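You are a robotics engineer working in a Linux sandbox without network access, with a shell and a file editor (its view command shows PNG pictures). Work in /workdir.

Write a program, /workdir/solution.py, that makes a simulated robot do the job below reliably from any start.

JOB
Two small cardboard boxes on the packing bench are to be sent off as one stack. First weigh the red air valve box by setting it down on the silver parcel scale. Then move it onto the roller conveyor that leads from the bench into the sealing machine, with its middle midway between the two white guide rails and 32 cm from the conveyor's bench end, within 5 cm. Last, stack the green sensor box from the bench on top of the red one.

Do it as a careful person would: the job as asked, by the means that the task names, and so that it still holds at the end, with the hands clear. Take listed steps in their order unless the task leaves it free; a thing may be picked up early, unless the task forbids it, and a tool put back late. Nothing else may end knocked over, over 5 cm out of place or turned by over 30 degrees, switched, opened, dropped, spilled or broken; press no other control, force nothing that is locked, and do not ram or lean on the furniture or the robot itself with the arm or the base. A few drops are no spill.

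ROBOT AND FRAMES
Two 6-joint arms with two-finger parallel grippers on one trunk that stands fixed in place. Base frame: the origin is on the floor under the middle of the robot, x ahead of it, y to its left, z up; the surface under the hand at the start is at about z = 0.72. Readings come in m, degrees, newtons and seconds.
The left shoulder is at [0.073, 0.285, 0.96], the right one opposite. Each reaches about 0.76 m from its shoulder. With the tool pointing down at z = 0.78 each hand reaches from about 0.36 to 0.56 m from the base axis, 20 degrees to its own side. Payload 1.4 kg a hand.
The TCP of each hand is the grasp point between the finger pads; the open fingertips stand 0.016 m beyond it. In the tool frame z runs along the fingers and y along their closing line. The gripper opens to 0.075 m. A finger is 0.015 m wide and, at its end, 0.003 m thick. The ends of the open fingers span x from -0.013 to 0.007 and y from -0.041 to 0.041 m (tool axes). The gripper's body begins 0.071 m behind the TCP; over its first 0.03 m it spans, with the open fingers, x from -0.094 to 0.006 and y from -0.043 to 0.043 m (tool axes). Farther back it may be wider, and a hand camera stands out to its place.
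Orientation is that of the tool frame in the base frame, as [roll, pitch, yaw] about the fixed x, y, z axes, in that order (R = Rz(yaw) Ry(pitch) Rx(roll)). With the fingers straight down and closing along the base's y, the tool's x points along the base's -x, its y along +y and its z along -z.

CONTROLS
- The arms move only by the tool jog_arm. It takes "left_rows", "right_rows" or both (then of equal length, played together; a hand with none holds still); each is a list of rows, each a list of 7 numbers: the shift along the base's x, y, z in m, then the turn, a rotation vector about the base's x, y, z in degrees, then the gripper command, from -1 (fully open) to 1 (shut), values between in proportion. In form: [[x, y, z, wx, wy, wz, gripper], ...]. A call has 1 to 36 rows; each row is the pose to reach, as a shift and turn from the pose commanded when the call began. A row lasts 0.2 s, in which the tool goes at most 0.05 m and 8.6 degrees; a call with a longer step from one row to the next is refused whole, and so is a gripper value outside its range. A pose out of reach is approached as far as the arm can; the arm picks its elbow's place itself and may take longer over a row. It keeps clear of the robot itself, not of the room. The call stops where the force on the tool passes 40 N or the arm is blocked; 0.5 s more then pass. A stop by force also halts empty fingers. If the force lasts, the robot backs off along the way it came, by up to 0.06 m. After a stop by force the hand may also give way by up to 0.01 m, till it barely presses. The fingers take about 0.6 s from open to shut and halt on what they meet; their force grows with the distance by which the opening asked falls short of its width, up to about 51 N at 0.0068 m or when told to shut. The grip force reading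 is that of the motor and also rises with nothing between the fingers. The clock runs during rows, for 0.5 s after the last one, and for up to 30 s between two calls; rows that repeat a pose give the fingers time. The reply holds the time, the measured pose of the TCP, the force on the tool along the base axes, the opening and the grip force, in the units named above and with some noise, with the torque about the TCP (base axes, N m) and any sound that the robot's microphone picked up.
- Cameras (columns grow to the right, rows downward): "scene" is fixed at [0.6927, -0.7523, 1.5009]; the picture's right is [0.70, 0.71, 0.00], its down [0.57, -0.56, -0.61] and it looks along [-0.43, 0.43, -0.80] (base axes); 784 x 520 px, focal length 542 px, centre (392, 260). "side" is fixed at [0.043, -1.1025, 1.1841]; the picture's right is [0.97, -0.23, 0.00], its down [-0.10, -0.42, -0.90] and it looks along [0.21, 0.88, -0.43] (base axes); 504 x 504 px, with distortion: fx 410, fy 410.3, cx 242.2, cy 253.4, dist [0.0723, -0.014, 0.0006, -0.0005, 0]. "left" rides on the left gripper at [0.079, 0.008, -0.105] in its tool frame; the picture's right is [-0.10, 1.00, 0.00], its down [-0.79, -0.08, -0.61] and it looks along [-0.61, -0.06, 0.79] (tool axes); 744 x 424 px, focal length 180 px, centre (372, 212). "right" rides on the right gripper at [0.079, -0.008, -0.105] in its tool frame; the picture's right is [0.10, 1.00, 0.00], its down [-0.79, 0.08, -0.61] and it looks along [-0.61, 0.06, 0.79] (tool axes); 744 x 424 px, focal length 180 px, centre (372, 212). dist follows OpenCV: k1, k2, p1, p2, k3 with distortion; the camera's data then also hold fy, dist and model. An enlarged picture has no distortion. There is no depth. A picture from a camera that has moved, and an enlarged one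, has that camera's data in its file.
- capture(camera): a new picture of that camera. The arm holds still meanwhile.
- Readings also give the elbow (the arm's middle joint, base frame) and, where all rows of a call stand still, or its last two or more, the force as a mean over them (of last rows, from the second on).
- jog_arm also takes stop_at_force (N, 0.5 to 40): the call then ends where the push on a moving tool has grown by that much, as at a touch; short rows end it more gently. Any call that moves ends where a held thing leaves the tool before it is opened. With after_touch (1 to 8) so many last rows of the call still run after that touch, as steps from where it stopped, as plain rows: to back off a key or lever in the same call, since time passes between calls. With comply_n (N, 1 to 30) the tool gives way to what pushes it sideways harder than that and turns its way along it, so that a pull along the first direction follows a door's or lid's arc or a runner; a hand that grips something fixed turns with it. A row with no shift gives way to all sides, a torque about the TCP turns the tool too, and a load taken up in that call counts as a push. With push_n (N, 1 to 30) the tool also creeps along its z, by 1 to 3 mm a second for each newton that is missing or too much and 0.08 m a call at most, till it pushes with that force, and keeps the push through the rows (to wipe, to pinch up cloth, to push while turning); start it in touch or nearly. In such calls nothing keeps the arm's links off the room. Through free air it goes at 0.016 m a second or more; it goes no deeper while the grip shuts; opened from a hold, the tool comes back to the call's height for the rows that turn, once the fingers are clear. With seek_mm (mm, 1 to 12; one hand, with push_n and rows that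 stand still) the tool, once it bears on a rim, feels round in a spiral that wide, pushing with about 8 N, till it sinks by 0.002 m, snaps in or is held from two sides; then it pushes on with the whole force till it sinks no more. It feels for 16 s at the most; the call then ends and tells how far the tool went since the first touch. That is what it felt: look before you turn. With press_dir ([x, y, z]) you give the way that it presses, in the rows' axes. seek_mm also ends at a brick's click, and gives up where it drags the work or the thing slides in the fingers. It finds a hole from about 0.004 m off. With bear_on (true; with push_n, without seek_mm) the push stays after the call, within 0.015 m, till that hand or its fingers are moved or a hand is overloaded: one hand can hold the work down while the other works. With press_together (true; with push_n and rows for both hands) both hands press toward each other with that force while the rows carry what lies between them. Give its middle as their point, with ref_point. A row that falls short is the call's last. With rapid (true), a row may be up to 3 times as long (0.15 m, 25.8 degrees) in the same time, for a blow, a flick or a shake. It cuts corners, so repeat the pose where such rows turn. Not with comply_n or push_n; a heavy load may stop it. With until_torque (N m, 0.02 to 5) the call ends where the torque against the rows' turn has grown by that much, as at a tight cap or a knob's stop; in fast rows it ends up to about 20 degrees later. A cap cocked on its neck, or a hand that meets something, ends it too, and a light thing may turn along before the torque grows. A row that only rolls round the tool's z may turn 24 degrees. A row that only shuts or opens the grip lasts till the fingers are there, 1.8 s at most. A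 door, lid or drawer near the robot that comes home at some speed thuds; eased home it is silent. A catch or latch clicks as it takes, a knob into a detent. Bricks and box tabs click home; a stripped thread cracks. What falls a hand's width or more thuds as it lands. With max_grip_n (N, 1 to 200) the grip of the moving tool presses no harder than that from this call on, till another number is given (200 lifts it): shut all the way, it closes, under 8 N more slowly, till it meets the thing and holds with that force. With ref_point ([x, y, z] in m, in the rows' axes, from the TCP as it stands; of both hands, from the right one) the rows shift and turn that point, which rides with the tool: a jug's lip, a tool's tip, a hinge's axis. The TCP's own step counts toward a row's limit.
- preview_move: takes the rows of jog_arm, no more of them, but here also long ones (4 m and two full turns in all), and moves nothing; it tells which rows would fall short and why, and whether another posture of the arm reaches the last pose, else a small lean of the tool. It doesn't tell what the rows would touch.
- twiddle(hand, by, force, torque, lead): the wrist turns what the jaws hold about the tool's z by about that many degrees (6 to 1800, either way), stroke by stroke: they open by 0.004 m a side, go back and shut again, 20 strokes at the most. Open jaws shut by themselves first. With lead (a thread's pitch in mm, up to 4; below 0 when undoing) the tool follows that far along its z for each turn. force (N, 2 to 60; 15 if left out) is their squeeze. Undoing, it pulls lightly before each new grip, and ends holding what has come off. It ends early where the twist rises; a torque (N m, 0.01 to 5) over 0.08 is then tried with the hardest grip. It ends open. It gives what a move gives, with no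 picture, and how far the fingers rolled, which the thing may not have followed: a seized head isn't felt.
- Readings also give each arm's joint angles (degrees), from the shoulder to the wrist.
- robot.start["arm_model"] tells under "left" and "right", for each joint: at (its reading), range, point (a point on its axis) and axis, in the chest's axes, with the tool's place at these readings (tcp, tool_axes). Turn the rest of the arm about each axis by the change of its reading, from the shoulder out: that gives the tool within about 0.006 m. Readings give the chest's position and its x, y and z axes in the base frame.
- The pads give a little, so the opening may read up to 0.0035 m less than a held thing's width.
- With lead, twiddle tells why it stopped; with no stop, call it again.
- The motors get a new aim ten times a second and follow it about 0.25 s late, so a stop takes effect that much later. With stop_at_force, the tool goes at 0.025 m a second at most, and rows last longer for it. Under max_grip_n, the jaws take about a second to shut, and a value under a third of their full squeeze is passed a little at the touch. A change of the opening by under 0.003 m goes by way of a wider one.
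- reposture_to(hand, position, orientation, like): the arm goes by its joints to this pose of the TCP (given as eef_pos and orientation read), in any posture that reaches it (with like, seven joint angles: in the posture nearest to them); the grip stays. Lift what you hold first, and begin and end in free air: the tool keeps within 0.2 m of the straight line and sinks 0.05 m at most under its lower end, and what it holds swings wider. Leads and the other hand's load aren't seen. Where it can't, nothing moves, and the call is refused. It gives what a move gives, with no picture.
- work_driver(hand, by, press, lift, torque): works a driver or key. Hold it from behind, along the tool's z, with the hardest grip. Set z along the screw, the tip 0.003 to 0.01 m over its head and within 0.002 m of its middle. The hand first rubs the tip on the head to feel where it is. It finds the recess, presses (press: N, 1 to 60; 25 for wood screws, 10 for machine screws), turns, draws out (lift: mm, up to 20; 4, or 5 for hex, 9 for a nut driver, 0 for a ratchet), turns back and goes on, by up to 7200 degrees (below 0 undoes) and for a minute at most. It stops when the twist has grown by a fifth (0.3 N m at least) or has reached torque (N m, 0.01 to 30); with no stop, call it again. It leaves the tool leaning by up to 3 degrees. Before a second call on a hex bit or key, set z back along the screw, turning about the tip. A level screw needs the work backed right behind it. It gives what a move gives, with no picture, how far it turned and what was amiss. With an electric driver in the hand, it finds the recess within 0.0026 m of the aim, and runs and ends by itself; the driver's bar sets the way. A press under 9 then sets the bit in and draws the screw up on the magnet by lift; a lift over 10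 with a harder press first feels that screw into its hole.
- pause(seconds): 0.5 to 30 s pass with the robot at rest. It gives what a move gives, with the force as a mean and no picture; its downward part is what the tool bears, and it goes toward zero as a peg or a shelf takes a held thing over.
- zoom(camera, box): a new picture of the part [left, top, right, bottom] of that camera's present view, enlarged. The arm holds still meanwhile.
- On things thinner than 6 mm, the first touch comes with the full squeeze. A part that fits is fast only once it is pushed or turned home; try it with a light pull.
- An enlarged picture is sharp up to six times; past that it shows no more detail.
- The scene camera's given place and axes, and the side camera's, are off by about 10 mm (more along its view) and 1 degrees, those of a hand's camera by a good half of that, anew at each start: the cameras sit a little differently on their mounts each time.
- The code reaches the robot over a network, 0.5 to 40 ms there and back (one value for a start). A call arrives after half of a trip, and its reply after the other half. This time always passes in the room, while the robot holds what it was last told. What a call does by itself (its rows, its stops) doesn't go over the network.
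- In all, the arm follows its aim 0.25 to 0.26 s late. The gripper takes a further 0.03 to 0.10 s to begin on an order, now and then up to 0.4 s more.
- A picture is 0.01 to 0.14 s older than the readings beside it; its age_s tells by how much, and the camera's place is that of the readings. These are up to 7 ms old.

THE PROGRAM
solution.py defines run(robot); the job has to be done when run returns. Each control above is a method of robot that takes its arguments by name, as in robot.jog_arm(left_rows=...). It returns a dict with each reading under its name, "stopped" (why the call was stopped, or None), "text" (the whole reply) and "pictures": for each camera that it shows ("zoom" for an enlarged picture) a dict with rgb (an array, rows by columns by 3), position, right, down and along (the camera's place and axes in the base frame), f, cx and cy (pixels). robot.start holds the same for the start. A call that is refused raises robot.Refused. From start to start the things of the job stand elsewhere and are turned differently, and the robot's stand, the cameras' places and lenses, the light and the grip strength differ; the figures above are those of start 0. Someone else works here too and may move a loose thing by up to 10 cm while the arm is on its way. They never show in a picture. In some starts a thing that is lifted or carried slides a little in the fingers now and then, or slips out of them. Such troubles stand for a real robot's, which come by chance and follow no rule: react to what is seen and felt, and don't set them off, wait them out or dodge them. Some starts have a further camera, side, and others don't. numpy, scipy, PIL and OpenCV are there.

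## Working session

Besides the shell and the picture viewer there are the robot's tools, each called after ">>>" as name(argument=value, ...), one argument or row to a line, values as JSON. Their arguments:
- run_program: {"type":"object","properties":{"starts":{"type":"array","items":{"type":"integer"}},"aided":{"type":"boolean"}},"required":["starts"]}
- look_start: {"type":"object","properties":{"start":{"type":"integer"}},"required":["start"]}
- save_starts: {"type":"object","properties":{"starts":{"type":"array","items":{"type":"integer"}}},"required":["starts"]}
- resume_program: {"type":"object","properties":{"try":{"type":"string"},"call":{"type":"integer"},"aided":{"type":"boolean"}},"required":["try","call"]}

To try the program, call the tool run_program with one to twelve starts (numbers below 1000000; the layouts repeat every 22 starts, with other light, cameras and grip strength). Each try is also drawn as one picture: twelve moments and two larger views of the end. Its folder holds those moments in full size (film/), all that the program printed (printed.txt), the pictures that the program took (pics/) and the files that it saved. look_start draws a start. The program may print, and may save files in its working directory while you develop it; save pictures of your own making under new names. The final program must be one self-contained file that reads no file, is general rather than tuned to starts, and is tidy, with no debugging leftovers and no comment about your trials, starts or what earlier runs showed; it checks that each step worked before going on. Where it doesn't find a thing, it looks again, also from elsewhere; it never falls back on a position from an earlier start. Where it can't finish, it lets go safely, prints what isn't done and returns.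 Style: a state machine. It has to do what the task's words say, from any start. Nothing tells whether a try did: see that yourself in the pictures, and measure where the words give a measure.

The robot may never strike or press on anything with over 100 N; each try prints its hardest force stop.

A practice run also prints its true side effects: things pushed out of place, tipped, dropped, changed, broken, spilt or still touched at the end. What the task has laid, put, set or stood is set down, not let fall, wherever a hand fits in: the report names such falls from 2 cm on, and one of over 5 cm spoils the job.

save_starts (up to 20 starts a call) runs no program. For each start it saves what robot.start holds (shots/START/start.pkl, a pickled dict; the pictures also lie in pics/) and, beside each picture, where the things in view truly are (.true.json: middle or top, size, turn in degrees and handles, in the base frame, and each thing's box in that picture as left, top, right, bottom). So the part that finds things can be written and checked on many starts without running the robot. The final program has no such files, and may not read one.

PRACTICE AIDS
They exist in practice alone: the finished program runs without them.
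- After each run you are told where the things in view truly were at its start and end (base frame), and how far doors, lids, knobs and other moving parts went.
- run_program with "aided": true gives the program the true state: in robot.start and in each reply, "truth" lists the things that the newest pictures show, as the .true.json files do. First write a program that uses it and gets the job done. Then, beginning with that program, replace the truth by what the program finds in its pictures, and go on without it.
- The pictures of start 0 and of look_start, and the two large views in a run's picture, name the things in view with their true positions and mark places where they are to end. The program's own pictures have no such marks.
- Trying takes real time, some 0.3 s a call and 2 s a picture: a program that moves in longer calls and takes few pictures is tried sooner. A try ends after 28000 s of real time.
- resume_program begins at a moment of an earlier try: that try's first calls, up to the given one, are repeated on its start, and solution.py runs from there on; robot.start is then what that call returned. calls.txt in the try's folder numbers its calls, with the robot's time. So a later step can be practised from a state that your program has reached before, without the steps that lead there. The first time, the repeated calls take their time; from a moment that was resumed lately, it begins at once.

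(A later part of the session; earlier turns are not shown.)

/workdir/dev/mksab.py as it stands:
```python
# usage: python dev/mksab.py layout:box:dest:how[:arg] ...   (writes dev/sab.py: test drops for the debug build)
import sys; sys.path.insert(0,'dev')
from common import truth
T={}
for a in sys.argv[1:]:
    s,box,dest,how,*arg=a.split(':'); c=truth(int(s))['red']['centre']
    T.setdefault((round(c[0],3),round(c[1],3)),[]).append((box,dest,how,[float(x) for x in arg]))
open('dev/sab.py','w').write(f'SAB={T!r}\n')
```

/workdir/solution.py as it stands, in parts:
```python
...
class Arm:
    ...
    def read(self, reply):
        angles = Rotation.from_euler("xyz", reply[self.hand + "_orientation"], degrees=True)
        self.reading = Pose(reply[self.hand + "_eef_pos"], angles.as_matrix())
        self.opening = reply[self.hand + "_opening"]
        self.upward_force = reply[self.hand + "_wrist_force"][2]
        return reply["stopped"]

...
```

```bash
cd /workdir; cat src/i_planning.py src/j_world.py
```

```text
# ------------------------------------------------------------------------------------ planning

@dataclass
class Block:
    """An obstacle: a rectangle, and all that lies under it."""
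    frame: Pose
    half: tuple
    top: float
    headroom: float = 0.005

    def clearance(self, points):
        """How far to its side each point is; infinite for those that pass over it."""
        beyond = np.abs((points - self.frame.p) @ self.frame.R[:, :2]) - self.half
        aside = np.linalg.norm(np.maximum(beyond, 0), axis=-1) + np.minimum(beyond.max(axis=-1), 0)
        return np.where(points[..., 2] > self.top + self.headroom, np.inf, aside)


CROSSBEAM = Block(Pose.level(0.041, 0, 0, 0), (0.123, 0.437), 0.857, 0.015)     # carries the robot's arms


def wire(corners, spacing=0.02):
    """Points along a line through corners."""
    corners = np.array(corners, float)
    return np.concatenate([np.linspace(a, b, 2 + int(np.linalg.norm(b - a) / spacing))[1:]
                           for a, b in zip(corners, corners[1:])])


def hand_outline(opening):
    """Points along the edges of the fingers, the gripper's body and the camera, in the tool's frame."""
    y = opening / 2
    half = wire([[-0.094, 0, -0.06], [-0.09, y + 0.009, -0.047], [-0.03, y + 0.008, -0.018],
                 [-0.011, y + 0.004, 0.016], [0.006, y + 0.004, 0.016], [0.006, y + 0.013, -0.025],
                 [0.006, y + 0.026, -0.055], [0.006, 0.046, -0.066], [0.006, 0.045, -0.1],
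                 [0.095, 0.022, -0.105], [0.095, 0.022, -0.14], [-0.044, 0.04, -0.166],
                 [-0.094, 0.043, -0.1], [-0.094, 0.046, -0.066]], 0.025)
    return np.vstack([half, half * [1, -1, 1]])


HAND, SHUT_HAND = hand_outline(FULLY_OPEN), hand_outline(0)


def outline(box):
    """Points around the bottom and the top of a box."""
    return wire(box.corners[[0, 2, 6, 4, 0, 1, 3, 7, 5, 1]], 0.025)


def clearance(poses, points, obstacles):
    """The least distance from the obstacles of points that ride with each of the poses."""
    placed = poses.apply(points)
    return np.min([block.clearance(placed).min(axis=-1) for block in obstacles], axis=0)


def raised(tool, height):
    """The pose from which the fingers slide down on a box, between upright and along themselves."""
    way = Z - tool.R[..., 2] * [0.6, 0.6, 0]
    way = way - tool.R[..., 1] * np.sum(way * tool.R[..., 1], axis=-1, keepdims=True)
    return tool.shifted(height * way / way[..., 2:])


@dataclass
class Options:
    """Poses to choose from, and what each costs."""
    poses: Pose
    costs: np.ndarray

    @staticmethod
    def of(pairs):
        poses, costs = zip(*pairs)
        return Options(Pose.stack(poses), np.array(costs, float))

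    def __add__(self, other):
        return Options(Pose(np.concatenate([self.poses.p, other.poses.p]),
                            np.concatenate([self.poses.R, other.poses.R])),
                       np.concatenate([self.costs, other.costs]))

    def both_ways(self):
        return self + Options(self.poses @ HALF_TURN, self.costs)


def grasps(half, roll):
    """Tool poses across a box's width, in a frame that rests as the box does."""
    if half[2] > half[0]:       # it stands on end
        depth, ways = 0.04, itertools.product((-50, -40, -35, 0, 30), (0.3, 0, -0.3), [0])
    else:
        depth, ways = 0.026, [*itertools.product((*range(-20, 51, 10), 55), (0.3, 0, -0.2, -0.4, -0.7), [0]),
                              *itertools.product((0, 20, 40), (0.3, 0, -0.4), [0.015])]
    options = []
    for pitch, offset, higher in ways:
        R = turn(X * roll) @ turn(-Y * pitch) @ DOWN
        z = max(0.009 - half[2] - (HAND @ R[2]).min(), half[2] - depth) + higher
        cost = (abs(pitch - 2) / 80 + max(pitch - 45, 0) / 12 + abs(offset) + 3 * offset ** 2
                + abs(roll) / 12 + 100 * higher)
        options.append((Pose([offset * half[0], 0, z], R), cost))
    return Options.of(options)


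def holds(box, R, roll=0):
    """Tool poses in a box's frame for gripping it, from any side, where it rests turned by R."""
    frame, half = box.resting(Pose(np.zeros(3), R))
    sides = []
    for yaw in (0, 90, 180, 270):
        across = np.abs(turn(Z * yaw)) @ half
        if 2 * across[1] < FULLY_OPEN:
            options = grasps(across, roll)
            side = Pose(np.zeros(3), R.T @ frame.R @ turn(Z * yaw))
            sides.append(Options(side @ options.poses, options.costs))
    return sum(sides[1:], sides[0])


def effort(arm, tools, obstacles, hand=HAND):
    """The cost of bringing the hand down to tool poses; infinite where that cannot be done."""
    lowest = tools.p[..., 2] + (tools.R[..., 2, :] @ hand.T).min(axis=-1)
    costs = np.where(lowest > BENCH_Z - 0.002, 300 * np.maximum(BENCH_Z + 0.006 - lowest, 0), np.inf)
    free = np.isfinite(costs)
    spare = np.minimum(arm.spare(tools[free]), arm.spare(raised(tools[free], 0.05)) + 0.003)
    costs[free] += np.where(spare > 0.006, 30 * np.maximum(0.03 - spare, 0), np.inf)
    free = np.isfinite(costs)
    room = clearance(tools[free], hand, obstacles)
    costs[free] += np.where(room > -0.002, 150 * np.maximum(0.016 - room, 0), np.inf)
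    for pose in arm.missed:
        is_alike = np.sum(tools.R * pose.R, axis=(-2, -1)) > 1 + 2 * np.cos(np.radians(15))
        costs += is_alike & (np.linalg.norm(tools.p - pose.p, axis=-1) < 0.12)
    return costs


def placing_costs(arm, tools_on_box, targets, obstacles):
    """For each target and each hold, the cost of setting the box down there."""
    tools = targets.poses[:, None] @ tools_on_box[None]
    costs = np.full(tools.p.shape[:2], np.inf)
    from_above = tools.R[..., 2, 2] < -0.5
    costs[from_above] = effort(arm, tools[from_above], obstacles)
    return costs + targets.costs[:, None]


def least_placing_costs(arm, tools_on_box, targets, obstacles):
    return placing_costs(arm, tools_on_box, targets.both_ways(), obstacles).min(axis=0, initial=np.inf)


def onward_costs(arms, box, rest, places, targets, obstacles):
    """For places where a box rests on the same face, the least cost of one move to a target."""
    options, best = holds(box, rest), np.inf
    for arm in arms:
        costs = options.costs + least_placing_costs(arm, options.poses, targets, obstacles)
        useful = np.isfinite(costs)
        picking = effort(arm, places[:, None] @ options.poses[useful][None], obstacles)
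        best = np.minimum(best, (picking + costs[useful]).min(axis=1, initial=np.inf))
    return best


@dataclass
class Pick:
    cost: float
    arm: Arm
    hold: Pose      # the tool's pose in the box's frame


def plan_pick(arms, box, pose, targets, obstacles):
    """The best way to pick a box up so that it can be set down on one of the targets."""
    picks = []
    for arm in arms:
        placing = least_placing_costs(arm, holds(box, pose.R).poses, targets, obstacles)
        for roll in range(-10, 11, 5):
            options = holds(box, pose.R, roll)
            tools = pose @ options.poses
            costs = effort(arm, tools, obstacles) + options.costs + placing + arm.way_cost(tools)
            picks.append(Pick(costs.min(), arm, options.poses[costs.argmin()]))
    return min(picks, key=lambda pick: pick.cost)


def hooks(edge, outward):
    """Poses in which the shut fingers reach down over a point on a box's top edge."""
    ways = itertools.product(range(-40, 41, 20), (0, 20, 35, 45, 50, 55, 60, 65), (0, -90, 90),
                             (0.018, 0.012, 0.006))
    yaw, pitch, spin, beyond = np.array(list(ways)).T[..., None]
    R = turn((heading(outward) + yaw) * Z) @ turn(-pitch * Y) @ DOWN @ turn(spin * Z)
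    slant = np.radians(pitch + 13 * (spin != 0))      # the fingers' backs taper
    depth = np.minimum(beyond / np.cos(np.radians(yaw)) / np.tan(slant + 1e-3), 0.018)
    tips = edge + (beyond + 0.003) * outward - (depth - 0.003) * Z
    costs = np.abs(yaw) / 80 + np.abs(pitch - 30) / 50 + np.abs(spin) / 120 + 120 * (0.018 - beyond)
    return Options(Pose(tips - 0.015 * R[..., 2], R), costs[:, 0])


@dataclass
class Drag:
    cost: float
    arm: Arm
    hook: Pose      # the tool's pose, with its place taken from the box's middle
    shift: np.ndarray


def plan_drag(arms, box, pose, shifts, costs, obstacles):
    """The best way to hook a box by its far side and to draw it along by one of the shifts."""
    (frame, half), drags = box.resting(pose), [Drag(np.inf, None, None, None)]
    for shift, cost in sorted(zip(shifts, costs), key=lambda option: option[1]):
        if cost > min(drag.cost for drag in drags):
            break
        back = -frame.R.T @ unit(shift)
        side = np.argmax(np.abs(back[:2]))
        edge = frame.apply(back * half[side] / abs(back[side]) + half[2] * Z)
        options = hooks(edge, frame.R[:, side] * np.sign(back[side]))
        tools = options.poses
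        free = tools.apply(SHUT_HAND)[..., 2].min(axis=1) > frame.p[2] - half[2] + 0.006
        for share in (0, 0.5):
            free &= clearance(tools.shifted(share * shift), SHUT_HAND, obstacles) > 0.005
        for arm in arms:
            spare = arm.spare(tools)
            totals = cost + options.costs + effort(arm, tools.shifted(shift), obstacles, SHUT_HAND)
            totals += np.where(free & (spare > 0.002), 60 * np.maximum(0.02 - spare, 0), np.inf)
            totals += 1.0 * arm.is_parked
            drags.append(Drag(totals.min(), arm, tools[totals.argmin()].shifted(-pose.p), shift))
    return min(drags, key=lambda drag: drag.cost)


# --------------------------------------------------------------------------- what is known so far

STOPOVER_COST = 2.0
GAP_AT_GOAL = ROLLERS[4] - ROLLER_PITCH / 2     # a box lies best across a gap between rollers


class World:
    """Where the things were last seen, and what follows from that."""

    def __init__(self):
        self.poses = dict.fromkeys((RED, GREEN, "scale", "conveyor"))
        self.clear_places = []      # places on the bench where a box has stood
        self.weighed = False
        self.delivered = None       # where the red box was found to lie right on the conveyor

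    @property
    def goal(self):
        return self.poses["conveyor"].apply(GOAL)

    def block(self, box):
        frame, half = box.resting(self.poses[box])
        return Block(Pose.level(*frame.p, frame.yaw), half[:2], frame.p[2] + half[2])

    def supports(self, box):
        """The things that a box can lie on."""
        blocks = [self.block(RED)] if box is not RED and self.poses[RED] is not None else []
        if self.poses["scale"] is not None:
            blocks.append(Block(self.poses["scale"], SCALE_HALF, SCALE_Z))
        return blocks

    def obstacles(self, box=None):
        """What the hand has to keep clear of while it deals with a box."""
        blocks = [CROSSBEAM] + self.supports(box)
        if box is not GREEN and self.poses[GREEN] is not None:
            blocks.append(self.block(GREEN))
        if self.poses["conveyor"] is not None:
            blocks += [Block(self.poses["conveyor"] @ Pose.level(-0.285, side * 0.205, 0, 0),
                             (0.27, 0.03), ROLLER_Z + RAIL_HIGH) for side in (-1, 1)]
        return blocks

    def is_over_bench(self, place):
        conveyor = self.poses["conveyor"]
        return conveyor is None or conveyor.inverse().apply(place)[0] > 0

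    def floor(self, box, place):
        """The height of what a box would rest on at a place."""
        below = [block.top for block in self.supports(box) if block.clearance(place * [1, 1, 0]) < 0]
        return max(below, default=BENCH_Z if self.is_over_bench(place) else ROLLER_Z)

    def settled(self, thing, pose):
        """A pose laid level, at the height that the thing has when it rests there."""
        R = levelling(pose) @ pose.R
        if isinstance(thing, Box):
            return Pose([*pose.p[:2], self.floor(thing, pose.p) + thing.height(R) / 2], R)
        return Pose([*pose.p[:2], SCALE_Z if thing == "scale" else ROLLER_Z], R)

    def note_clear_place(self, box):
        pose = self.poses[box]
        is_new = all(flat_distance(pose.p, place) > 0.06 for place in self.clear_places)
        if is_new and self.floor(box, pose.p) == BENCH_Z:
            self.clear_places.append(pose.p)

    def rests_on(self, box, centre, within):
        pose = self.poses[box]
        return (pose.lean < 8 and flat_distance(pose.p, centre) < within
                and abs(pose.p[2] - box.half[2] - centre[2]) < 0.013)

    def red_on_scale(self):
        return self.rests_on(RED, self.poses["scale"].apply(PAN), 0.035)

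    def red_on_goal(self):
        return any(self.rests_on(RED, place, 0.035) for place in (self.goal, self.delivered)
                   if place is not None)

    def green_on_red(self, within=0.016):
        return self.rests_on(GREEN, self.poses[RED].apply(RED.half[2] * Z), within)

    def on_scale(self):
        pan = self.poses["scale"].apply(PAN) + RED.half[2] * Z
        shifts = [np.zeros(3)] + [0.015 * turn(Z * angle) @ X for angle in range(0, 360, 60)]
        return Options.of((Pose.level(*(pan + shift), yaw), 40 * np.linalg.norm(shift))
                          for shift in shifts for yaw in range(0, 180, 15))

    def on_conveyor(self):
        conveyor = self.poses["conveyor"]
        middle = Pose.level(*conveyor.p[:2], ROLLER_Z + RED.half[2], conveyor.yaw)
        return Options.of((middle @ Pose.level(GAP_AT_GOAL, y, 0, yaw), 45 * abs(y) + abs(yaw) / 50)
                          for y in np.linspace(-0.025, 0.025, 11) for yaw in range(-30, 31, 10))

    def on_red(self):
        red = self.poses[RED]
        middle = Pose.level(*(red.p + (RED.half[2] + GREEN.half[2]) * Z), red.yaw)
        return Options.of((middle @ Pose.level(0, y, 0, yaw), 200 * abs(y) + abs(yaw) / 12)
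                          for y in (-0.005, 0, 0.005) for yaw in range(-30, 31, 10))

    def is_free(self, box, places):
        """At which of these poses a box is on the bench with room around it."""
        inside = self.poses["conveyor"].inverse().apply(places.apply(box.corners))[..., 0].min(axis=-1)
        return (inside > 0.01) & (clearance(places, outline(box), self.obstacles(box)) > 0.012)

    def on_bench(self, box, rest):
        steps = [step for step in itertools.product(np.linspace(-0.05, 0.05, 5), repeat=2)
                 if np.abs(step).sum() < 0.06]
        z, yaws = BENCH_Z + box.height(rest) / 2, range(0, 180 if abs(rest[2, 2]) > 0.5 else 360, 15)
        spots = Options.of((Pose([*(place[:2] + step), z], turn(Z * yaw) @ rest), 4 * np.abs(step).sum())
                           for place in self.clear_places for step in steps for yaw in yaws)
        free = self.is_free(box, spots.poses)
        return Options(spots.poses[free], spots.costs[free])

    def shifts(self, arms, box, targets):
        """The free ways to slide a box, and what it costs to go on from where they end."""
        pose, obstacles = self.poses[box], self.obstacles(box)
        directions = box.resting(pose)[0].yaw + np.add.outer((0, 90, 180, 270), (-20, 0, 20)).ravel()
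        shifts = np.array([length * turn(Z * direction) @ X
                           for direction in directions for length in (0.03, 0.06, 0.1, 0.14)])
        poses = Pose.stack([pose] * len(shifts))
        room = [clearance(poses.shifted(share * shifts), outline(box), obstacles)
                for share in (0, 0.3, 0.6, 1)]
        free = np.min(room, axis=0) > np.minimum(room[0], 0.012) - 0.002
        places = poses.shifted(shifts)
        if self.is_over_bench(pose.p):
            free &= self.is_free(box, places)
        costs = STOPOVER_COST + np.minimum(onward_costs(arms, box, pose.R, places, targets, obstacles), 8)
        costs += 5 * np.min([np.linalg.norm(places.p - arm.linkage.base, axis=1)
                             - np.linalg.norm(pose.p - arm.linkage.base) for arm in arms], axis=0)
        return shifts[free], costs[free] + 4 * np.linalg.norm(shifts[free], axis=1)

    def with_stopovers(self, arms, box, rest, targets):
        """The targets, and places on the bench from which a new grip leads on to them."""
        spots = self.on_bench(box, rest)
        onward = onward_costs(arms, box, rest, spots.poses, targets, self.obstacles(box))
        return targets + Options(spots.poses, spots.costs + STOPOVER_COST + np.minimum(onward, 20))

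    def targets(self, arms, box, destination):
        """Places for a box at its destination or on the way there."""
        if destination == "bench":
            targets = self.on_bench(box, UPRIGHT)
        else:
            targets = {"scale": self.on_scale, "conveyor": self.on_conveyor, RED: self.on_red}[destination]()
        if destination == "scale":
            onward = onward_costs(arms, box, UPRIGHT, targets.poses, self.on_conveyor(), self.obstacles(box))
            targets.costs += np.minimum(onward, onward.min(initial=1) + STOPOVER_COST) / 2
        rests, present = [UPRIGHT], levelling(self.poses[box]) @ self.poses[box].R
        if present[2, 2] < 0.5:     # a fallen box is righted by way of standing it on end
            rests += [ON_END] if abs(present[2, 0]) > 0.5 else [ON_END, ON_END, present]
        for rest in rests:
            targets = self.with_stopovers(arms, box, rest, targets)
        return targets
```

```bash
cd /workdir; cat dev/debug.py dev/sab.py dev/build.sh dev/sum.sh; python dev/mksab.py; sh dev/build.sh debug; python -c "import ast;ast.parse(open('solution.py').read())"
```

```text
# ---- development only
import pickle, time
np.set_printoptions(precision=1, suppress=True, linewidth=200)
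class Spy:
    def __init__(self, robot): self.r=robot; self.start=robot.start; self.Refused=robot.Refused; self.n=0; self.truth={}; self.note(robot.start); self.log=[]
    def note(self, reply):
        T=reply.get('truth') or []
        for t in (T['things'] if isinstance(T,dict) else T):
            if t['name']=='parts pack': self.truth[RED if max(t['size'])>0.11 else GREEN]=(np.array(t['centre']),t['yaw'],t['tilt'])
            if t['name']=='parcel scale pan': self.truth['scale']=(np.array(t['top']),t['yaw']-90,0)
            if t['name']=='infeed conveyor': self.truth['conveyor']=(np.array(t['top']),t['yaw']-90,0)
        self.last=reply
    def __getattr__(self, name):
        def call(**kw):
            r=getattr(self.r,name)(**kw); self.n+=1; self.note(r)
            if name=='jog_arm':
                h='left' if 'left_rows' in kw else 'right'
                D(f"    #{self.n} jog {h[0]} {len(kw[h+'_rows'])} p",np.array(r[h+'_eef_pos'])*1000,'F',np.array(r[h+'_wrist_force']),'o',round(r[h+'_opening']*1000,1),r[h+'_grip_force'],r['stopped'] or '',[k[:30]+':'+str(v)[:80] for k,v in r.items() if k not in self.start and k!='truth' and 'mean force' not in k and 'allow a turn' not in k] or '')
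            return r
        return call
LINES=[]
def D(*a): LINES.append(' '.join(map(str,a)))
def run(robot):
    spy=Spy(robot); job=Job(spy); views=[]
    def report(thing):
        P=job.world.poses.get(thing)
        if P is None: return 'none'
        p=P.apply({'scale':PAN,'conveyor':GOAL}.get(thing,np.zeros(3))); t=spy.truth.get(thing)
        return f"{name_of(thing)[:5]} {p*1000} y{P.yaw:.0f} l{P.lean:.0f}"+(f"u{np.round(P.R[2],1)}" if P.lean>40 else "")+(f" err{(p-t[0])*1000} {wrap(P.yaw-t[1],180):.1f} tl{t[2]}" if t else '')
    def wrapm(cls,name,after):
        f=getattr(cls,name)
        def g(self,*a,**k):
            r=f(self,*a,**k); after(self,a,r); return r
        g.__name__=name; setattr(cls,name,g)
    wrapm(Arm,'look',lambda s,a,v:(views.append(dict(n=spy.n,rgb=v.rgb.clip(0,255).astype(np.uint8),cam=(v.camera.p,v.camera.R),tool=(s.pose.p,s.pose.R),f=v.f,truth={name_of(k):t for k,t in spy.truth.items()},opening=s.opening)),D(f"    #{spy.n} look {len(views)-1} {s.hand[0]} fq{s.fingers.quality:.2f}")))
    Q=[]
    wrapm(BoxFinder,'refine',lambda s,a,r:Q.append(r.quality))
    wrapm(Job,'sight',lambda s,a,r:(D('   sight',r,report(a[0]),'q',np.array([Q[0],max(Q)])*100 if Q else '','tilt',s.arm.tilt,'sag',round(s.arm.sag*1000,1)),Q.clear()))
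    wrapm(Job,'sight_held',lambda s,a,r:(D('   held',s.held.p*1000,rotvec(s.held.R@(DOWN if s.held.R[0,0]<0 else DOWN@HALF_TURN.R).T),'q',np.array([Q[0],max(Q)])*100),Q.clear()))
    wrapm(Job,'find',lambda s,a,r:(D('   find',name_of(a[0]),a[1],round(r.quality,2)),Q.clear()))
    for fn in ('refine_conveyor','refine_scale'):
        def g(*a,f=globals()[fn],**k):
            r=f(*a,**k); Q.append(r.quality); return r
        globals()[fn]=g
    wrapm(Job,'confirm',lambda s,a,r:(a[0]!='bench' and D('   confirm',r,round(Q[-1],2),report(a[0])),Q.clear()))
    wrapm(Job,'pick_target',lambda s,a,r:r[0] is not None and D('   target',r[0].p*1000,round(r[0].yaw),name_of(r[1])))
    for name in STATES:
        if hasattr(Job,name): wrapm(Job,name,lambda s,a,r,name=name:D(f"{name} -> {getattr(r,'__name__',r)}",*([report(t) for t in s.world.poses] if name in('search','look_again','check_conveyor','finish') else []),f"hold {s.hold.p*1000} {Rotation.from_matrix(s.hold.R@DOWN.T).as_euler('ZXY',degrees=True)}" if getattr(r,'__name__',r)=='grasp' else f"drag {s.drag.cost:.1f} {s.drag.shift*1000} {s.drag.hook.p*1000} {Rotation.from_matrix(s.drag.hook.R@DOWN.T).as_euler('ZYZ',degrees=True)}" if getattr(r,'__name__',r)=='draw_nearer' else ''))
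    sabotage(job,spy)
    try: job.run()
    finally:
        open('debug.txt','w').write('\n'.join(LINES)+'\n'); pickle.dump(views,open('views.pkl','wb'))
STATES='search look_again check_conveyor choose approach grasp carry set_down check_placing draw_nearer regrip recover finish give_up'.split()
def sabotage(job,spy):
    if RED not in spy.truth: return
    c=spy.truth[RED][0]; todo=next((list(v) for k,v in SAB.items() if flat_distance(k,c)<0.003),[])
    f=Job.carry
    def carry(s):
        for t in todo:
            if s.box.name.startswith(t[0]) and name_of(s.destination).startswith(t[1]):
                todo.remove(t); arm,w=s.arm,s.world; P=arm.pose@s.held; how,arg=t[2],t[3]
                if how in('side','end'):
                    want=heading(P.p-arm.linkage.base)+(0 if how=='side' else 90); spot=arg[1:3] or P.p[:2]
                    opts=[Pose.level(*spot,P.p[2]+0.02,want+k) for k in (0,180)]
                    P=max(opts,key=lambda t:arm.spare(t@s.held.inverse())); s.travel(P@s.held.inverse())
                    axis=P.R[:,0] if how=='side' else P.R[:,1]
                    opts=[]
                    for sg in (1,-1):
                        Q=P.turned(turn(axis*sg*arg[0]),P.p); Q=Q.shifted((w.floor(s.box,Q.p)+0.012-Q.apply(s.box.corners)[:,2].min())*Z)
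                        tool=Q@s.held.inverse(); tool=tool.shifted(max(0.73-tool.apply(HAND)[:,2].min(),0)*Z); opts.append(tool)
                    tool=max(opts,key=lambda t:arm.spare(t)); arm.follow([tool.shifted(0.03*Z),tool],0.02)
                else:
                    F=w.poses[{'scale':'scale','conv':'conveyor','red':RED}[how]]
                    z={'scale':0.74,'conv':0.76,'red':0.77}[how]+0.025+s.box.half[2]
                    opts=[Pose.level(*F.apply([arg[0],arg[1],0])[:2],z,F.yaw+arg[2]+k)@s.held.inverse() for k in (0,180)]
                    s.travel(max(opts,key=lambda t:arm.spare(t)-arm.way_cost(t)/10))
                arm.set_grip(-1); arm.follow([arm.within_reach(arm.pose.shifted(-0.07*arm.pose.R[:,2]+0.01*Z))]); arm.follow([arm.within_reach(arm.pose.shifted(0.08*Z))]); arm.set_grip(1); D('SABOTAGE',t)
                raise Blocked('test drop')
        return f(s)
    carry.__name__='carry'; Job.carry=carry
    g=Job.choose; T=World.targets; S={'rests':None}
    RESTS={'end':[ON_END],'lie':[ON_END,turn(X*90)],'head':[ON_END,turn(X*180)]}
    def choose(s):
        nxt=g(s)
        for t in todo:
            if t[1]=='any' and s.box.name.startswith(t[0]) and S['rests'] is None:
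                todo.remove(t); S['rests']=list(RESTS[t[2]])
        if S['rests']:
            up=s.world.poses[s.box].R[2]; want=S['rests'][0][2]
            if (abs(up@want)>0.9 if abs(want[2])<0.5 else up@want>0.9): S['rests'].pop(0)
            if not S['rests']:
                S['rests']=None; D('SABOTAGE done'); s.park(s.arm); s.world.poses[s.box]=None; return s.search
            s.destination='bench'
        return nxt
    def targets(w,arms,box,dest):
        if not S['rests']: return T(w,arms,box,dest)
        R=S['rests']; spots=w.on_bench(box,R[-1])
        if R[-1] is not ON_END: spots=w.with_stopovers(arms,box,ON_END,spots)
        return spots
    choose.__name__='choose'; Job.choose=choose; World.targets=targets
SAB={}
cd /workdir; cat src/[a-y]_*.py > dev/lib.py
if [ "$1" = final ]; then cp dev/lib.py solution.py; elif [ "$1" = debug ]; then cat dev/lib.py dev/debug.py dev/sab.py > solution.py; fi
# one line for each of the given runs: states other than the usual ones, worst sighting
for r in "$@"; do echo "$r: $(grep -o '^[a-z_]* -> [a-zA-Z_]*' $r/debug.txt | awk '{print $3}' | grep -v 'check_conveyor\|choose\|approach\|carry\|set_down\|check_placing\|None' | tr '\n' ' ' | sed 's/grasp/g/g') | reach: $(grep -c 'out of reach' $r/debug.txt) | confirm: $(grep confirm $r/debug.txt | awk '{printf "%s ", $3}')"; done
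```

>>> run_program(
  starts=[1012,1013,1018,1000,1008,1011],
)

```text
start 1012: the program ran to its end; ended at 143 s after 109 calls; force stops 0; side effects: none; picture: runs/021_start1012/film.png
truly, at the start (base frame, m): parts pack middle [0.392, -0.288, 0.747], turned 16.0 degrees; parcel scale pan top [0.462, -0.533, 0.74], turned 90.0 degrees; infeed conveyor top [0.025, -0.537, 0.72], turned 90.0 degrees; parts pack middle [0.614, -0.358, 0.742], turned -100.0 degrees; parcel scale middle [0.48, -0.533, 0.731], turned 90.0 degrees; first infeed roller middle [0.308, -0.568, 0.698], turned to 0.0 degrees (shut 0.0, open 360.0); measuring jug middle [0.45, 0.18, 0.794], turned 70.0 degrees; second infeed roller middle [0.247, -0.568, 0.698], turned to 0.0 degrees (shut 0.0, open 360.0); parcel scale tare button middle [0.566, -0.478, 0.741], slid to -0.0 (shut 0.0, open 0.002); third infeed roller middle [0.185, -0.568, 0.698], turned to 0.0 degrees (shut 0.0, open 360.0); fourth infeed roller middle [0.124, -0.568, 0.698], turned to 0.0 degrees (shut 0.0, open 360.0); fifth infeed roller middle [0.062, -0.568, 0.698], turned to 0.0 degrees (shut 0.0, open 360.0); sixth infeed roller middle [0.001, -0.568, 0.698], turned to 0.0 degrees (shut 0.0, open 360.0)
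truly, at the end (base frame, m): parts pack middle [0.032, -0.541, 0.745], turned 0.0 degrees; parcel scale pan top [0.462, -0.533, 0.74], turned 90.0 degrees; infeed conveyor top [0.025, -0.537, 0.72], turned 90.0 degrees; parts pack middle [0.031, -0.542, 0.79], turned 180.0 degrees; pen pot middle [0.43, 0.59, 0.771], turned 90.0 degrees; measuring jug middle [0.45, 0.18, 0.794], turned 70.0 degrees; spray bottle trigger middle [0.596, 0.557, 0.947], turned to -0.0 degrees (shut 0.0, open 20.0); first infeed roller middle [0.308, -0.568, 0.698], turned to 0.0 degrees (shut 0.0, open 360.0); second infeed roller middle [0.247, -0.568, 0.698], turned to 0.0 degrees (shut 0.0, open 360.0); parcel scale middle [0.48, -0.533, 0.731], turned 90.0 degrees; third infeed roller middle [0.185, -0.568, 0.698], turned to 0.0 degrees (shut 0.0, open 360.0); parcel scale tare button middle [0.566, -0.478, 0.741], slid to -0.0 (shut 0.0, open 0.002); fourth infeed roller middle [0.124, -0.568, 0.698], turned to 0.0 degrees (shut 0.0, open 360.0); spray bottle middle [0.63, 0.57, 0.857], turned 20.0 degrees
truly, parts that move: first infeed roller turns from 0 (shut) to 360 (open) degrees: 0 at the start, 0 to 0 on the way, 0 at the end; second infeed roller turns from 0 (shut) to 360 (open) degrees: 0 at the start, 0 to 0 on the way, 0 at the end; parcel scale tare button slides from 0 (shut) to 2 (open) mm: -0 at the start, -0 to -0 on the way, -0 at the end; third infeed roller turns from 0 (shut) to 360 (open) degrees: 0 at the start, 0 to 0 on the way, 0 at the end; fourth infeed roller turns from 0 (shut) to 360 (open) degrees: 0 at the start, 0 to 0 on the way, 0 at the end; fifth infeed roller turns from 0 (shut) to 360 (open) degrees: 0 at the start, 0 to 0 on the way,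 0 at the end; sixth infeed roller turns from 0 (shut) to 360 (open) degrees: 0 at the start, 0 to 0 on the way, 0 at the end; spray bottle trigger turns from 0 (shut) to 20 (open) degrees: -0 at the start, -0 to -0 on the way, -0 at the end
The red box is weighed.
Done: the red box is weighed and lies on the conveyor, with the green box on top.

start 1013: the program ran to its end; ended at 111 s after 82 calls; force stops 0; side effects: none; picture: runs/021_start1013/film.png
truly, at the start (base frame, m): parts pack middle [0.452, -0.229, 0.747], turned -172.0 degrees; parcel scale pan top [0.425, -0.55, 0.74], turned 90.0 degrees; infeed conveyor top [0.025, -0.586, 0.72], turned 90.0 degrees; parts pack middle [0.592, -0.365, 0.742], turned 110.0 degrees; measuring jug middle [0.45, 0.13, 0.794], turned 70.0 degrees; parcel scale middle [0.443, -0.55, 0.731], turned 90.0 degrees; second infeed roller middle [0.247, -0.618, 0.698], turned to 0.0 degrees (shut 0.0, open 360.0); first infeed roller middle [0.308, -0.618, 0.698], turned to 0.0 degrees (shut 0.0, open 360.0); parcel scale tare button middle [0.529, -0.495, 0.741], slid to -0.0 (shut 0.0, open 0.002); third infeed roller middle [0.185, -0.618, 0.698], turned to 0.0 degrees (shut 0.0, open 360.0); fourth infeed roller middle [0.124, -0.618, 0.698], turned to 0.0 degrees (shut 0.0, open 360.0); fifth infeed roller middle [0.062, -0.618, 0.698], turned to 0.0 degrees (shut 0.0, open 360.0)
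truly, at the end (base frame, m): parts pack middle [0.032, -0.584, 0.745], turned -180.0 degrees; parcel scale pan top [0.425, -0.55, 0.74], turned 90.0 degrees; infeed conveyor top [0.025, -0.586, 0.72], turned 90.0 degrees; parts pack middle [0.036, -0.582, 0.79], turned 1.0 degrees; pen pot middle [0.43, 0.54, 0.771], turned 90.0 degrees; spray bottle trigger middle [0.596, 0.507, 0.947], turned to -0.0 degrees (shut 0.0, open 20.0); parcel scale middle [0.443, -0.55, 0.731], turned 90.0 degrees; measuring jug middle [0.45, 0.13, 0.794], turned 70.0 degrees; parcel scale tare button middle [0.529, -0.495, 0.741], slid to -0.0 (shut 0.0, open 0.002); spray bottle middle [0.63, 0.52, 0.857], turned 20.0 degrees; first infeed roller middle [0.308, -0.618, 0.698], turned to 0.0 degrees (shut 0.0, open 360.0); second infeed roller middle [0.247, -0.618, 0.698], turned to 0.0 degrees (shut 0.0, open 360.0); third infeed roller middle [0.185, -0.618, 0.698], turned to 0.0 degrees (shut 0.0, open 360.0)
truly, parts that move: second infeed roller turns from 0 (shut) to 360 (open) degrees: 0 at the start, 0 to 0 on the way, 0 at the end; first infeed roller turns from 0 (shut) to 360 (open) degrees: 0 at the start, 0 to 0 on the way, 0 at the end; parcel scale tare button slides from 0 (shut) to 2 (open) mm: -0 at the start, -0 to -0 on the way, -0 at the end; third infeed roller turns from 0 (shut) to 360 (open) degrees: 0 at the start, 0 to 0 on the way, 0 at the end; fourth infeed roller turns from 0 (shut) to 360 (open) degrees: 0 at the start, 0 to 0 on the way, 0 at the end; fifth infeed roller turns from 0 (shut) to 360 (open) degrees: 0 at the start, 0 to 0 on the way, 0 at the end; spray bottle trigger turns from 0 (shut) to 20 (open) degrees: -0 at the start, -0 to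 -0 on the way, -0 at the end; sixth infeed roller turns from 0 (shut) to 360 (open) degrees: 0 at the start, 0 to 0 on the way, 0 at the end
The red box is weighed.
Done: the red box is weighed and lies on the conveyor, with the green box on top.

start 1018: the program ran to its end; ended at 130 s after 96 calls; force stops 0; side effects: none; picture: runs/021_start1018/film.png
truly, at the start (base frame, m): parts pack middle [0.52, -0.29, 0.747], turned -12.0 degrees; parcel scale pan top [0.512, -0.44, 0.74], turned 90.0 degrees; infeed conveyor top [0.075, -0.537, 0.72], turned 90.0 degrees; parts pack middle [0.589, -0.091, 0.742], turned 73.0 degrees; measuring jug middle [0.5, 0.18, 0.794], turned 70.0 degrees; second infeed roller middle [0.297, -0.568, 0.698], turned to 0.0 degrees (shut 0.0, open 360.0); third infeed roller middle [0.235, -0.568, 0.698], turned to 0.0 degrees (shut 0.0, open 360.0); first infeed roller middle [0.358, -0.568, 0.698], turned to 0.0 degrees (shut 0.0, open 360.0); parcel scale middle [0.53, -0.44, 0.731], turned 90.0 degrees; fourth infeed roller middle [0.174, -0.568, 0.698], turned to 0.0 degrees (shut 0.0, open 360.0); fifth infeed roller middle [0.112, -0.568, 0.698], turned to 0.0 degrees (shut 0.0, open 360.0); sixth infeed roller middle [0.051, -0.568, 0.698], turned to 0.0 degrees (shut 0.0, open 360.0); parcel scale tare button middle [0.616, -0.385, 0.741], slid to -0.0 (shut 0.0, open 0.002); seventh infeed roller middle [-0.011, -0.568, 0.698], turned to 0.0 degrees (shut 0.0, open 360.0)
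truly, at the end (base frame, m): parts pack middle [0.081, -0.538, 0.745], turned -178.0 degrees; parcel scale pan top [0.512, -0.44, 0.74], turned 90.0 degrees; infeed conveyor top [0.075, -0.537, 0.72], turned 90.0 degrees; parts pack middle [0.079, -0.536, 0.79], turned 1.0 degrees; pen pot middle [0.48, 0.59, 0.771], turned 90.0 degrees; measuring jug middle [0.5, 0.18, 0.794], turned 70.0 degrees; parcel scale middle [0.53, -0.44, 0.731], turned 90.0 degrees; second infeed roller middle [0.297, -0.568, 0.698], turned to 0.0 degrees (shut 0.0, open 360.0); third infeed roller middle [0.235, -0.568, 0.698], turned to 0.0 degrees (shut 0.0, open 360.0); first infeed roller middle [0.358, -0.568, 0.698], turned to 0.0 degrees (shut 0.0, open 360.0); fourth infeed roller middle [0.174, -0.568, 0.698], turned to 0.0 degrees (shut 0.0, open 360.0); spray bottle trigger middle [0.646, 0.557, 0.947], turned to -0.0 degrees (shut 0.0, open 20.0); fifth infeed roller middle [0.112, -0.568, 0.698], turned to -0.0 degrees (shut 0.0, open 360.0); parcel scale tare button middle [0.616, -0.385, 0.741], slid to -0.0 (shut 0.0, open 0.002)
truly, parts that move: second infeed roller turns from 0 (shut) to 360 (open) degrees: 0 at the start, 0 to 0 on the way, 0 at the end; third infeed roller turns from 0 (shut) to 360 (open) degrees: 0 at the start, 0 to 0 on the way, 0 at the end; first infeed roller turns from 0 (shut) to 360 (open) degrees: 0 at the start, 0 to 0 on the way, 0 at the end; fourth infeed roller turns from 0 (shut) to 360 (open) degrees: 0 at the start, 0 to 0 on the way, 0 at the end; fifth infeed roller turns from 0 (shut) to 360 (open) degrees: 0 at the start, 0 to 0 on the way, -0 at the end; sixth infeed roller turns from 0 (shut) to 360 (open) degrees: 0 at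 the start, 0 to 0 on the way, -0 at the end; parcel scale tare button slides from 0 (shut) to 2 (open) mm: -0 at the start, -0 to -0 on the way, -0 at the end; seventh infeed roller turns from 0 (shut) to 360 (open) degrees: 0 at the start, 0 to 0 on the way, 0 at the end
The red box is weighed.
Done: the red box is weighed and lies on the conveyor, with the green box on top.

start 1000: the program ran to its end; ended at 100 s after 83 calls; force stops 0; side effects: none; picture: runs/021_start1000/film.png
truly, at the start (base frame, m): parts pack middle [0.478, -0.267, 0.747], turned -65.0 degrees; parcel scale pan top [0.562, -0.457, 0.74], turned 90.0 degrees; infeed conveyor top [0.125, -0.537, 0.72], turned 90.0 degrees; parts pack middle [0.661, -0.25, 0.742], turned -166.0 degrees; second infeed roller middle [0.347, -0.568, 0.698], turned to 0.0 degrees (shut 0.0, open 360.0); first infeed roller middle [0.408, -0.568, 0.698], turned to 0.0 degrees (shut 0.0, open 360.0); parcel scale middle [0.58, -0.457, 0.731], turned 90.0 degrees; third infeed roller middle [0.285, -0.568, 0.698], turned to 0.0 degrees (shut 0.0, open 360.0); fourth infeed roller middle [0.224, -0.568, 0.698], turned to 0.0 degrees (shut 0.0, open 360.0); parcel scale tare button middle [0.666, -0.402, 0.741], slid to -0.0 (shut 0.0, open 0.002); measuring jug middle [0.55, 0.18, 0.794], turned 70.0 degrees; fifth infeed roller middle [0.162, -0.568, 0.698], turned to 0.0 degrees (shut 0.0, open 360.0); sixth infeed roller middle [0.101, -0.568, 0.698], turned to 0.0 degrees (shut 0.0, open 360.0); seventh infeed roller middle [0.039, -0.568, 0.698], turned to 0.0 degrees (shut 0.0, open 360.0)
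truly, at the end (base frame, m): parts pack middle [0.131, -0.532, 0.745], turned -1.0 degrees; parcel scale pan top [0.562, -0.457, 0.74], turned 90.0 degrees; infeed conveyor top [0.125, -0.537, 0.72], turned 90.0 degrees; parts pack middle [0.13, -0.537, 0.79], turned 178.0 degrees; third infeed roller middle [0.285, -0.568, 0.698], turned to 0.0 degrees (shut 0.0, open 360.0); fourth infeed roller middle [0.224, -0.568, 0.698], turned to 0.0 degrees (shut 0.0, open 360.0); second infeed roller middle [0.347, -0.568, 0.698], turned to 0.0 degrees (shut 0.0, open 360.0); pen pot middle [0.53, 0.59, 0.771], turned 90.0 degrees; fifth infeed roller middle [0.162, -0.568, 0.698], turned to -0.0 degrees (shut 0.0, open 360.0); first infeed roller middle [0.408, -0.568, 0.698], turned to 0.0 degrees (shut 0.0, open 360.0); measuring jug middle [0.55, 0.18, 0.794], turned 70.0 degrees; parcel scale middle [0.58, -0.457, 0.731], turned 90.0 degrees; sixth infeed roller middle [0.101, -0.568, 0.698], turned to -0.0 degrees (shut 0.0, open 360.0)
truly, parts that move: second infeed roller turns from 0 (shut) to 360 (open) degrees: 0 at the start, 0 to 0 on the way, 0 at the end; first infeed roller turns from 0 (shut) to 360 (open) degrees: 0 at the start, 0 to 0 on the way, 0 at the end; third infeed roller turns from 0 (shut) to 360 (open) degrees: 0 at the start, 0 to 0 on the way, 0 at the end; fourth infeed roller turns from 0 (shut) to 360 (open) degrees: 0 at the start, 0 to 0 on the way, 0 at the end; parcel scale tare button slides from 0 (shut) to 2 (open) mm: -0 at the start, -0 to -0 on the way, -0 at the end; fifth infeed roller turns from 0 (shut) to 360 (open) degrees: 0 at the start, 0 to 0 on the way, -0 at the end; sixth infeed roller turns from 0 (shut) to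 360 (open) degrees: 0 at the start, 0 to 0 on the way, -0 at the end; seventh infeed roller turns from 0 (shut) to 360 (open) degrees: 0 at the start, 0 to 0 on the way, 0 at the end
The red box is weighed.
Done: the red box is weighed and lies on the conveyor, with the green box on top.

start 1008: the program ran to its end; ended at 111 s after 82 calls; force stops 0; side effects: none; picture: runs/021_start1008/film.png
truly, at the start (base frame, m): parts pack middle [0.466, -0.215, 0.747], turned -12.0 degrees; parcel scale pan top [0.462, -0.431, 0.74], turned 90.0 degrees; infeed conveyor top [0.025, -0.536, 0.72], turned 90.0 degrees; parts pack middle [0.551, -0.085, 0.742], turned -33.0 degrees; measuring jug middle [0.45, 0.18, 0.794], turned 70.0 degrees; first infeed roller middle [0.308, -0.568, 0.698], turned to 0.0 degrees (shut 0.0, open 360.0); parcel scale middle [0.48, -0.431, 0.731], turned 90.0 degrees; second infeed roller middle [0.247, -0.568, 0.698], turned to 0.0 degrees (shut 0.0, open 360.0); third infeed roller middle [0.185, -0.568, 0.698], turned to 0.0 degrees (shut 0.0, open 360.0); fourth infeed roller middle [0.124, -0.568, 0.698], turned to 0.0 degrees (shut 0.0, open 360.0); parcel scale tare button middle [0.566, -0.376, 0.741], slid to -0.0 (shut 0.0, open 0.002); fifth infeed roller middle [0.062, -0.568, 0.698], turned to 0.0 degrees (shut 0.0, open 360.0); sixth infeed roller middle [0.001, -0.568, 0.698], turned to 0.0 degrees (shut 0.0, open 360.0)
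truly, at the end (base frame, m): parts pack middle [0.03, -0.539, 0.745], turned 2.0 degrees; parcel scale pan top [0.462, -0.431, 0.74], turned 90.0 degrees; infeed conveyor top [0.025, -0.536, 0.72], turned 90.0 degrees; parts pack middle [0.031, -0.545, 0.79], turned -178.0 degrees; pen pot middle [0.43, 0.59, 0.771], turned 90.0 degrees; parcel scale middle [0.48, -0.431, 0.731], turned 90.0 degrees; measuring jug middle [0.45, 0.18, 0.794], turned 70.0 degrees; spray bottle trigger middle [0.595, 0.558, 0.947], turned to -0.0 degrees (shut 0.0, open 20.0); parcel scale tare button middle [0.566, -0.376, 0.741], slid to -0.0 (shut 0.0, open 0.002); first infeed roller middle [0.308, -0.568, 0.698], turned to 0.0 degrees (shut 0.0, open 360.0); second infeed roller middle [0.247, -0.568, 0.698], turned to 0.0 degrees (shut 0.0, open 360.0); third infeed roller middle [0.185, -0.568, 0.698], turned to 0.0 degrees (shut 0.0, open 360.0); fourth infeed roller middle [0.124, -0.568, 0.698], turned to 0.0 degrees (shut 0.0, open 360.0); spray bottle middle [0.63, 0.57, 0.857], turned 20.0 degrees
truly, parts that move: first infeed roller turns from 0 (shut) to 360 (open) degrees: 0 at the start, 0 to 0 on the way, 0 at the end; second infeed roller turns from 0 (shut) to 360 (open) degrees: 0 at the start, 0 to 0 on the way, 0 at the end; third infeed roller turns from 0 (shut) to 360 (open) degrees: 0 at the start, 0 to 0 on the way, 0 at the end; fourth infeed roller turns from 0 (shut) to 360 (open) degrees: 0 at the start, 0 to 0 on the way, 0 at the end; parcel scale tare button slides from 0 (shut) to 2 (open) mm: -0 at the start, -0 to -0 on the way, -0 at the end; fifth infeed roller turns from 0 (shut) to 360 (open) degrees: 0 at the start, 0 to 0 on the way,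 0 at the end; sixth infeed roller turns from 0 (shut) to 360 (open) degrees: 0 at the start, 0 to 0 on the way, 0 at the end; spray bottle trigger turns from 0 (shut) to 20 (open) degrees: -0 at the start, -0 to -0 on the way, -0 at the end
The red box is weighed.
Done: the red box is weighed and lies on the conveyor, with the green box on top.

start 1011: the program ran to its end; ended at 123 s after 93 calls; force stops 0; side effects: none; picture: runs/021_start1011/film.png
truly, at the start (base frame, m): parts pack middle [0.461, -0.155, 0.747], turned 66.0 degrees; parcel scale pan top [0.512, -0.498, 0.74], turned 90.0 degrees; infeed conveyor top [0.075, -0.586, 0.72], turned 90.0 degrees; parts pack middle [0.673, -0.198, 0.742], turned -28.0 degrees; parcel scale middle [0.53, -0.498, 0.731], turned 90.0 degrees; parcel scale tare button middle [0.616, -0.443, 0.741], slid to -0.0 (shut 0.0, open 0.002); first infeed roller middle [0.358, -0.618, 0.698], turned to 0.0 degrees (shut 0.0, open 360.0); measuring jug middle [0.5, 0.13, 0.794], turned 70.0 degrees; second infeed roller middle [0.297, -0.618, 0.698], turned to 0.0 degrees (shut 0.0, open 360.0); third infeed roller middle [0.235, -0.618, 0.698], turned to 0.0 degrees (shut 0.0, open 360.0); fourth infeed roller middle [0.174, -0.618, 0.698], turned to 0.0 degrees (shut 0.0, open 360.0); fifth infeed roller middle [0.112, -0.618, 0.698], turned to 0.0 degrees (shut 0.0, open 360.0)
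truly, at the end (base frame, m): parts pack middle [0.084, -0.595, 0.745], turned -2.0 degrees; parcel scale pan top [0.512, -0.498, 0.74], turned 90.0 degrees; infeed conveyor top [0.075, -0.586, 0.72], turned 90.0 degrees; parts pack middle [0.079, -0.598, 0.79], turned -4.0 degrees; pen pot middle [0.48, 0.54, 0.771], turned 90.0 degrees; spray bottle trigger middle [0.646, 0.507, 0.947], turned to -0.0 degrees (shut 0.0, open 20.0); parcel scale middle [0.53, -0.498, 0.731], turned 90.0 degrees; measuring jug middle [0.5, 0.13, 0.794], turned 70.0 degrees; second infeed roller middle [0.297, -0.618, 0.698], turned to 0.0 degrees (shut 0.0, open 360.0); third infeed roller middle [0.235, -0.618, 0.698], turned to 0.0 degrees (shut 0.0, open 360.0); first infeed roller middle [0.358, -0.618, 0.698], turned to 0.0 degrees (shut 0.0, open 360.0)
truly, parts that move: parcel scale tare button slides from 0 (shut) to 2 (open) mm: -0 at the start, -0 to -0 on the way, -0 at the end; first infeed roller turns from 0 (shut) to 360 (open) degrees: 0 at the start, 0 to 0 on the way, 0 at the end; second infeed roller turns from 0 (shut) to 360 (open) degrees: 0 at the start, 0 to 0 on the way, 0 at the end; third infeed roller turns from 0 (shut) to 360 (open) degrees: 0 at the start, 0 to 0 on the way, 0 at the end; fourth infeed roller turns from 0 (shut) to 360 (open) degrees: 0 at the start, 0 to 0 on the way, 0 at the end; fifth infeed roller turns from 0 (shut) to 360 (open) degrees: 0 at the start, 0 to 0 on the way, -0 at the end; spray bottle trigger turns from 0 (shut) to 20 (open) degrees: -0 at the start, -0 to -0 on the way, -0 at the end; sixth infeed roller turns from 0 (shut) to 360 (open) degrees: 0 at the start, 0 to 0 on the way, 0 at the end
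The red box is weighed.
Done: the red box is weighed and lies on the conveyor, with the green box on top.
```

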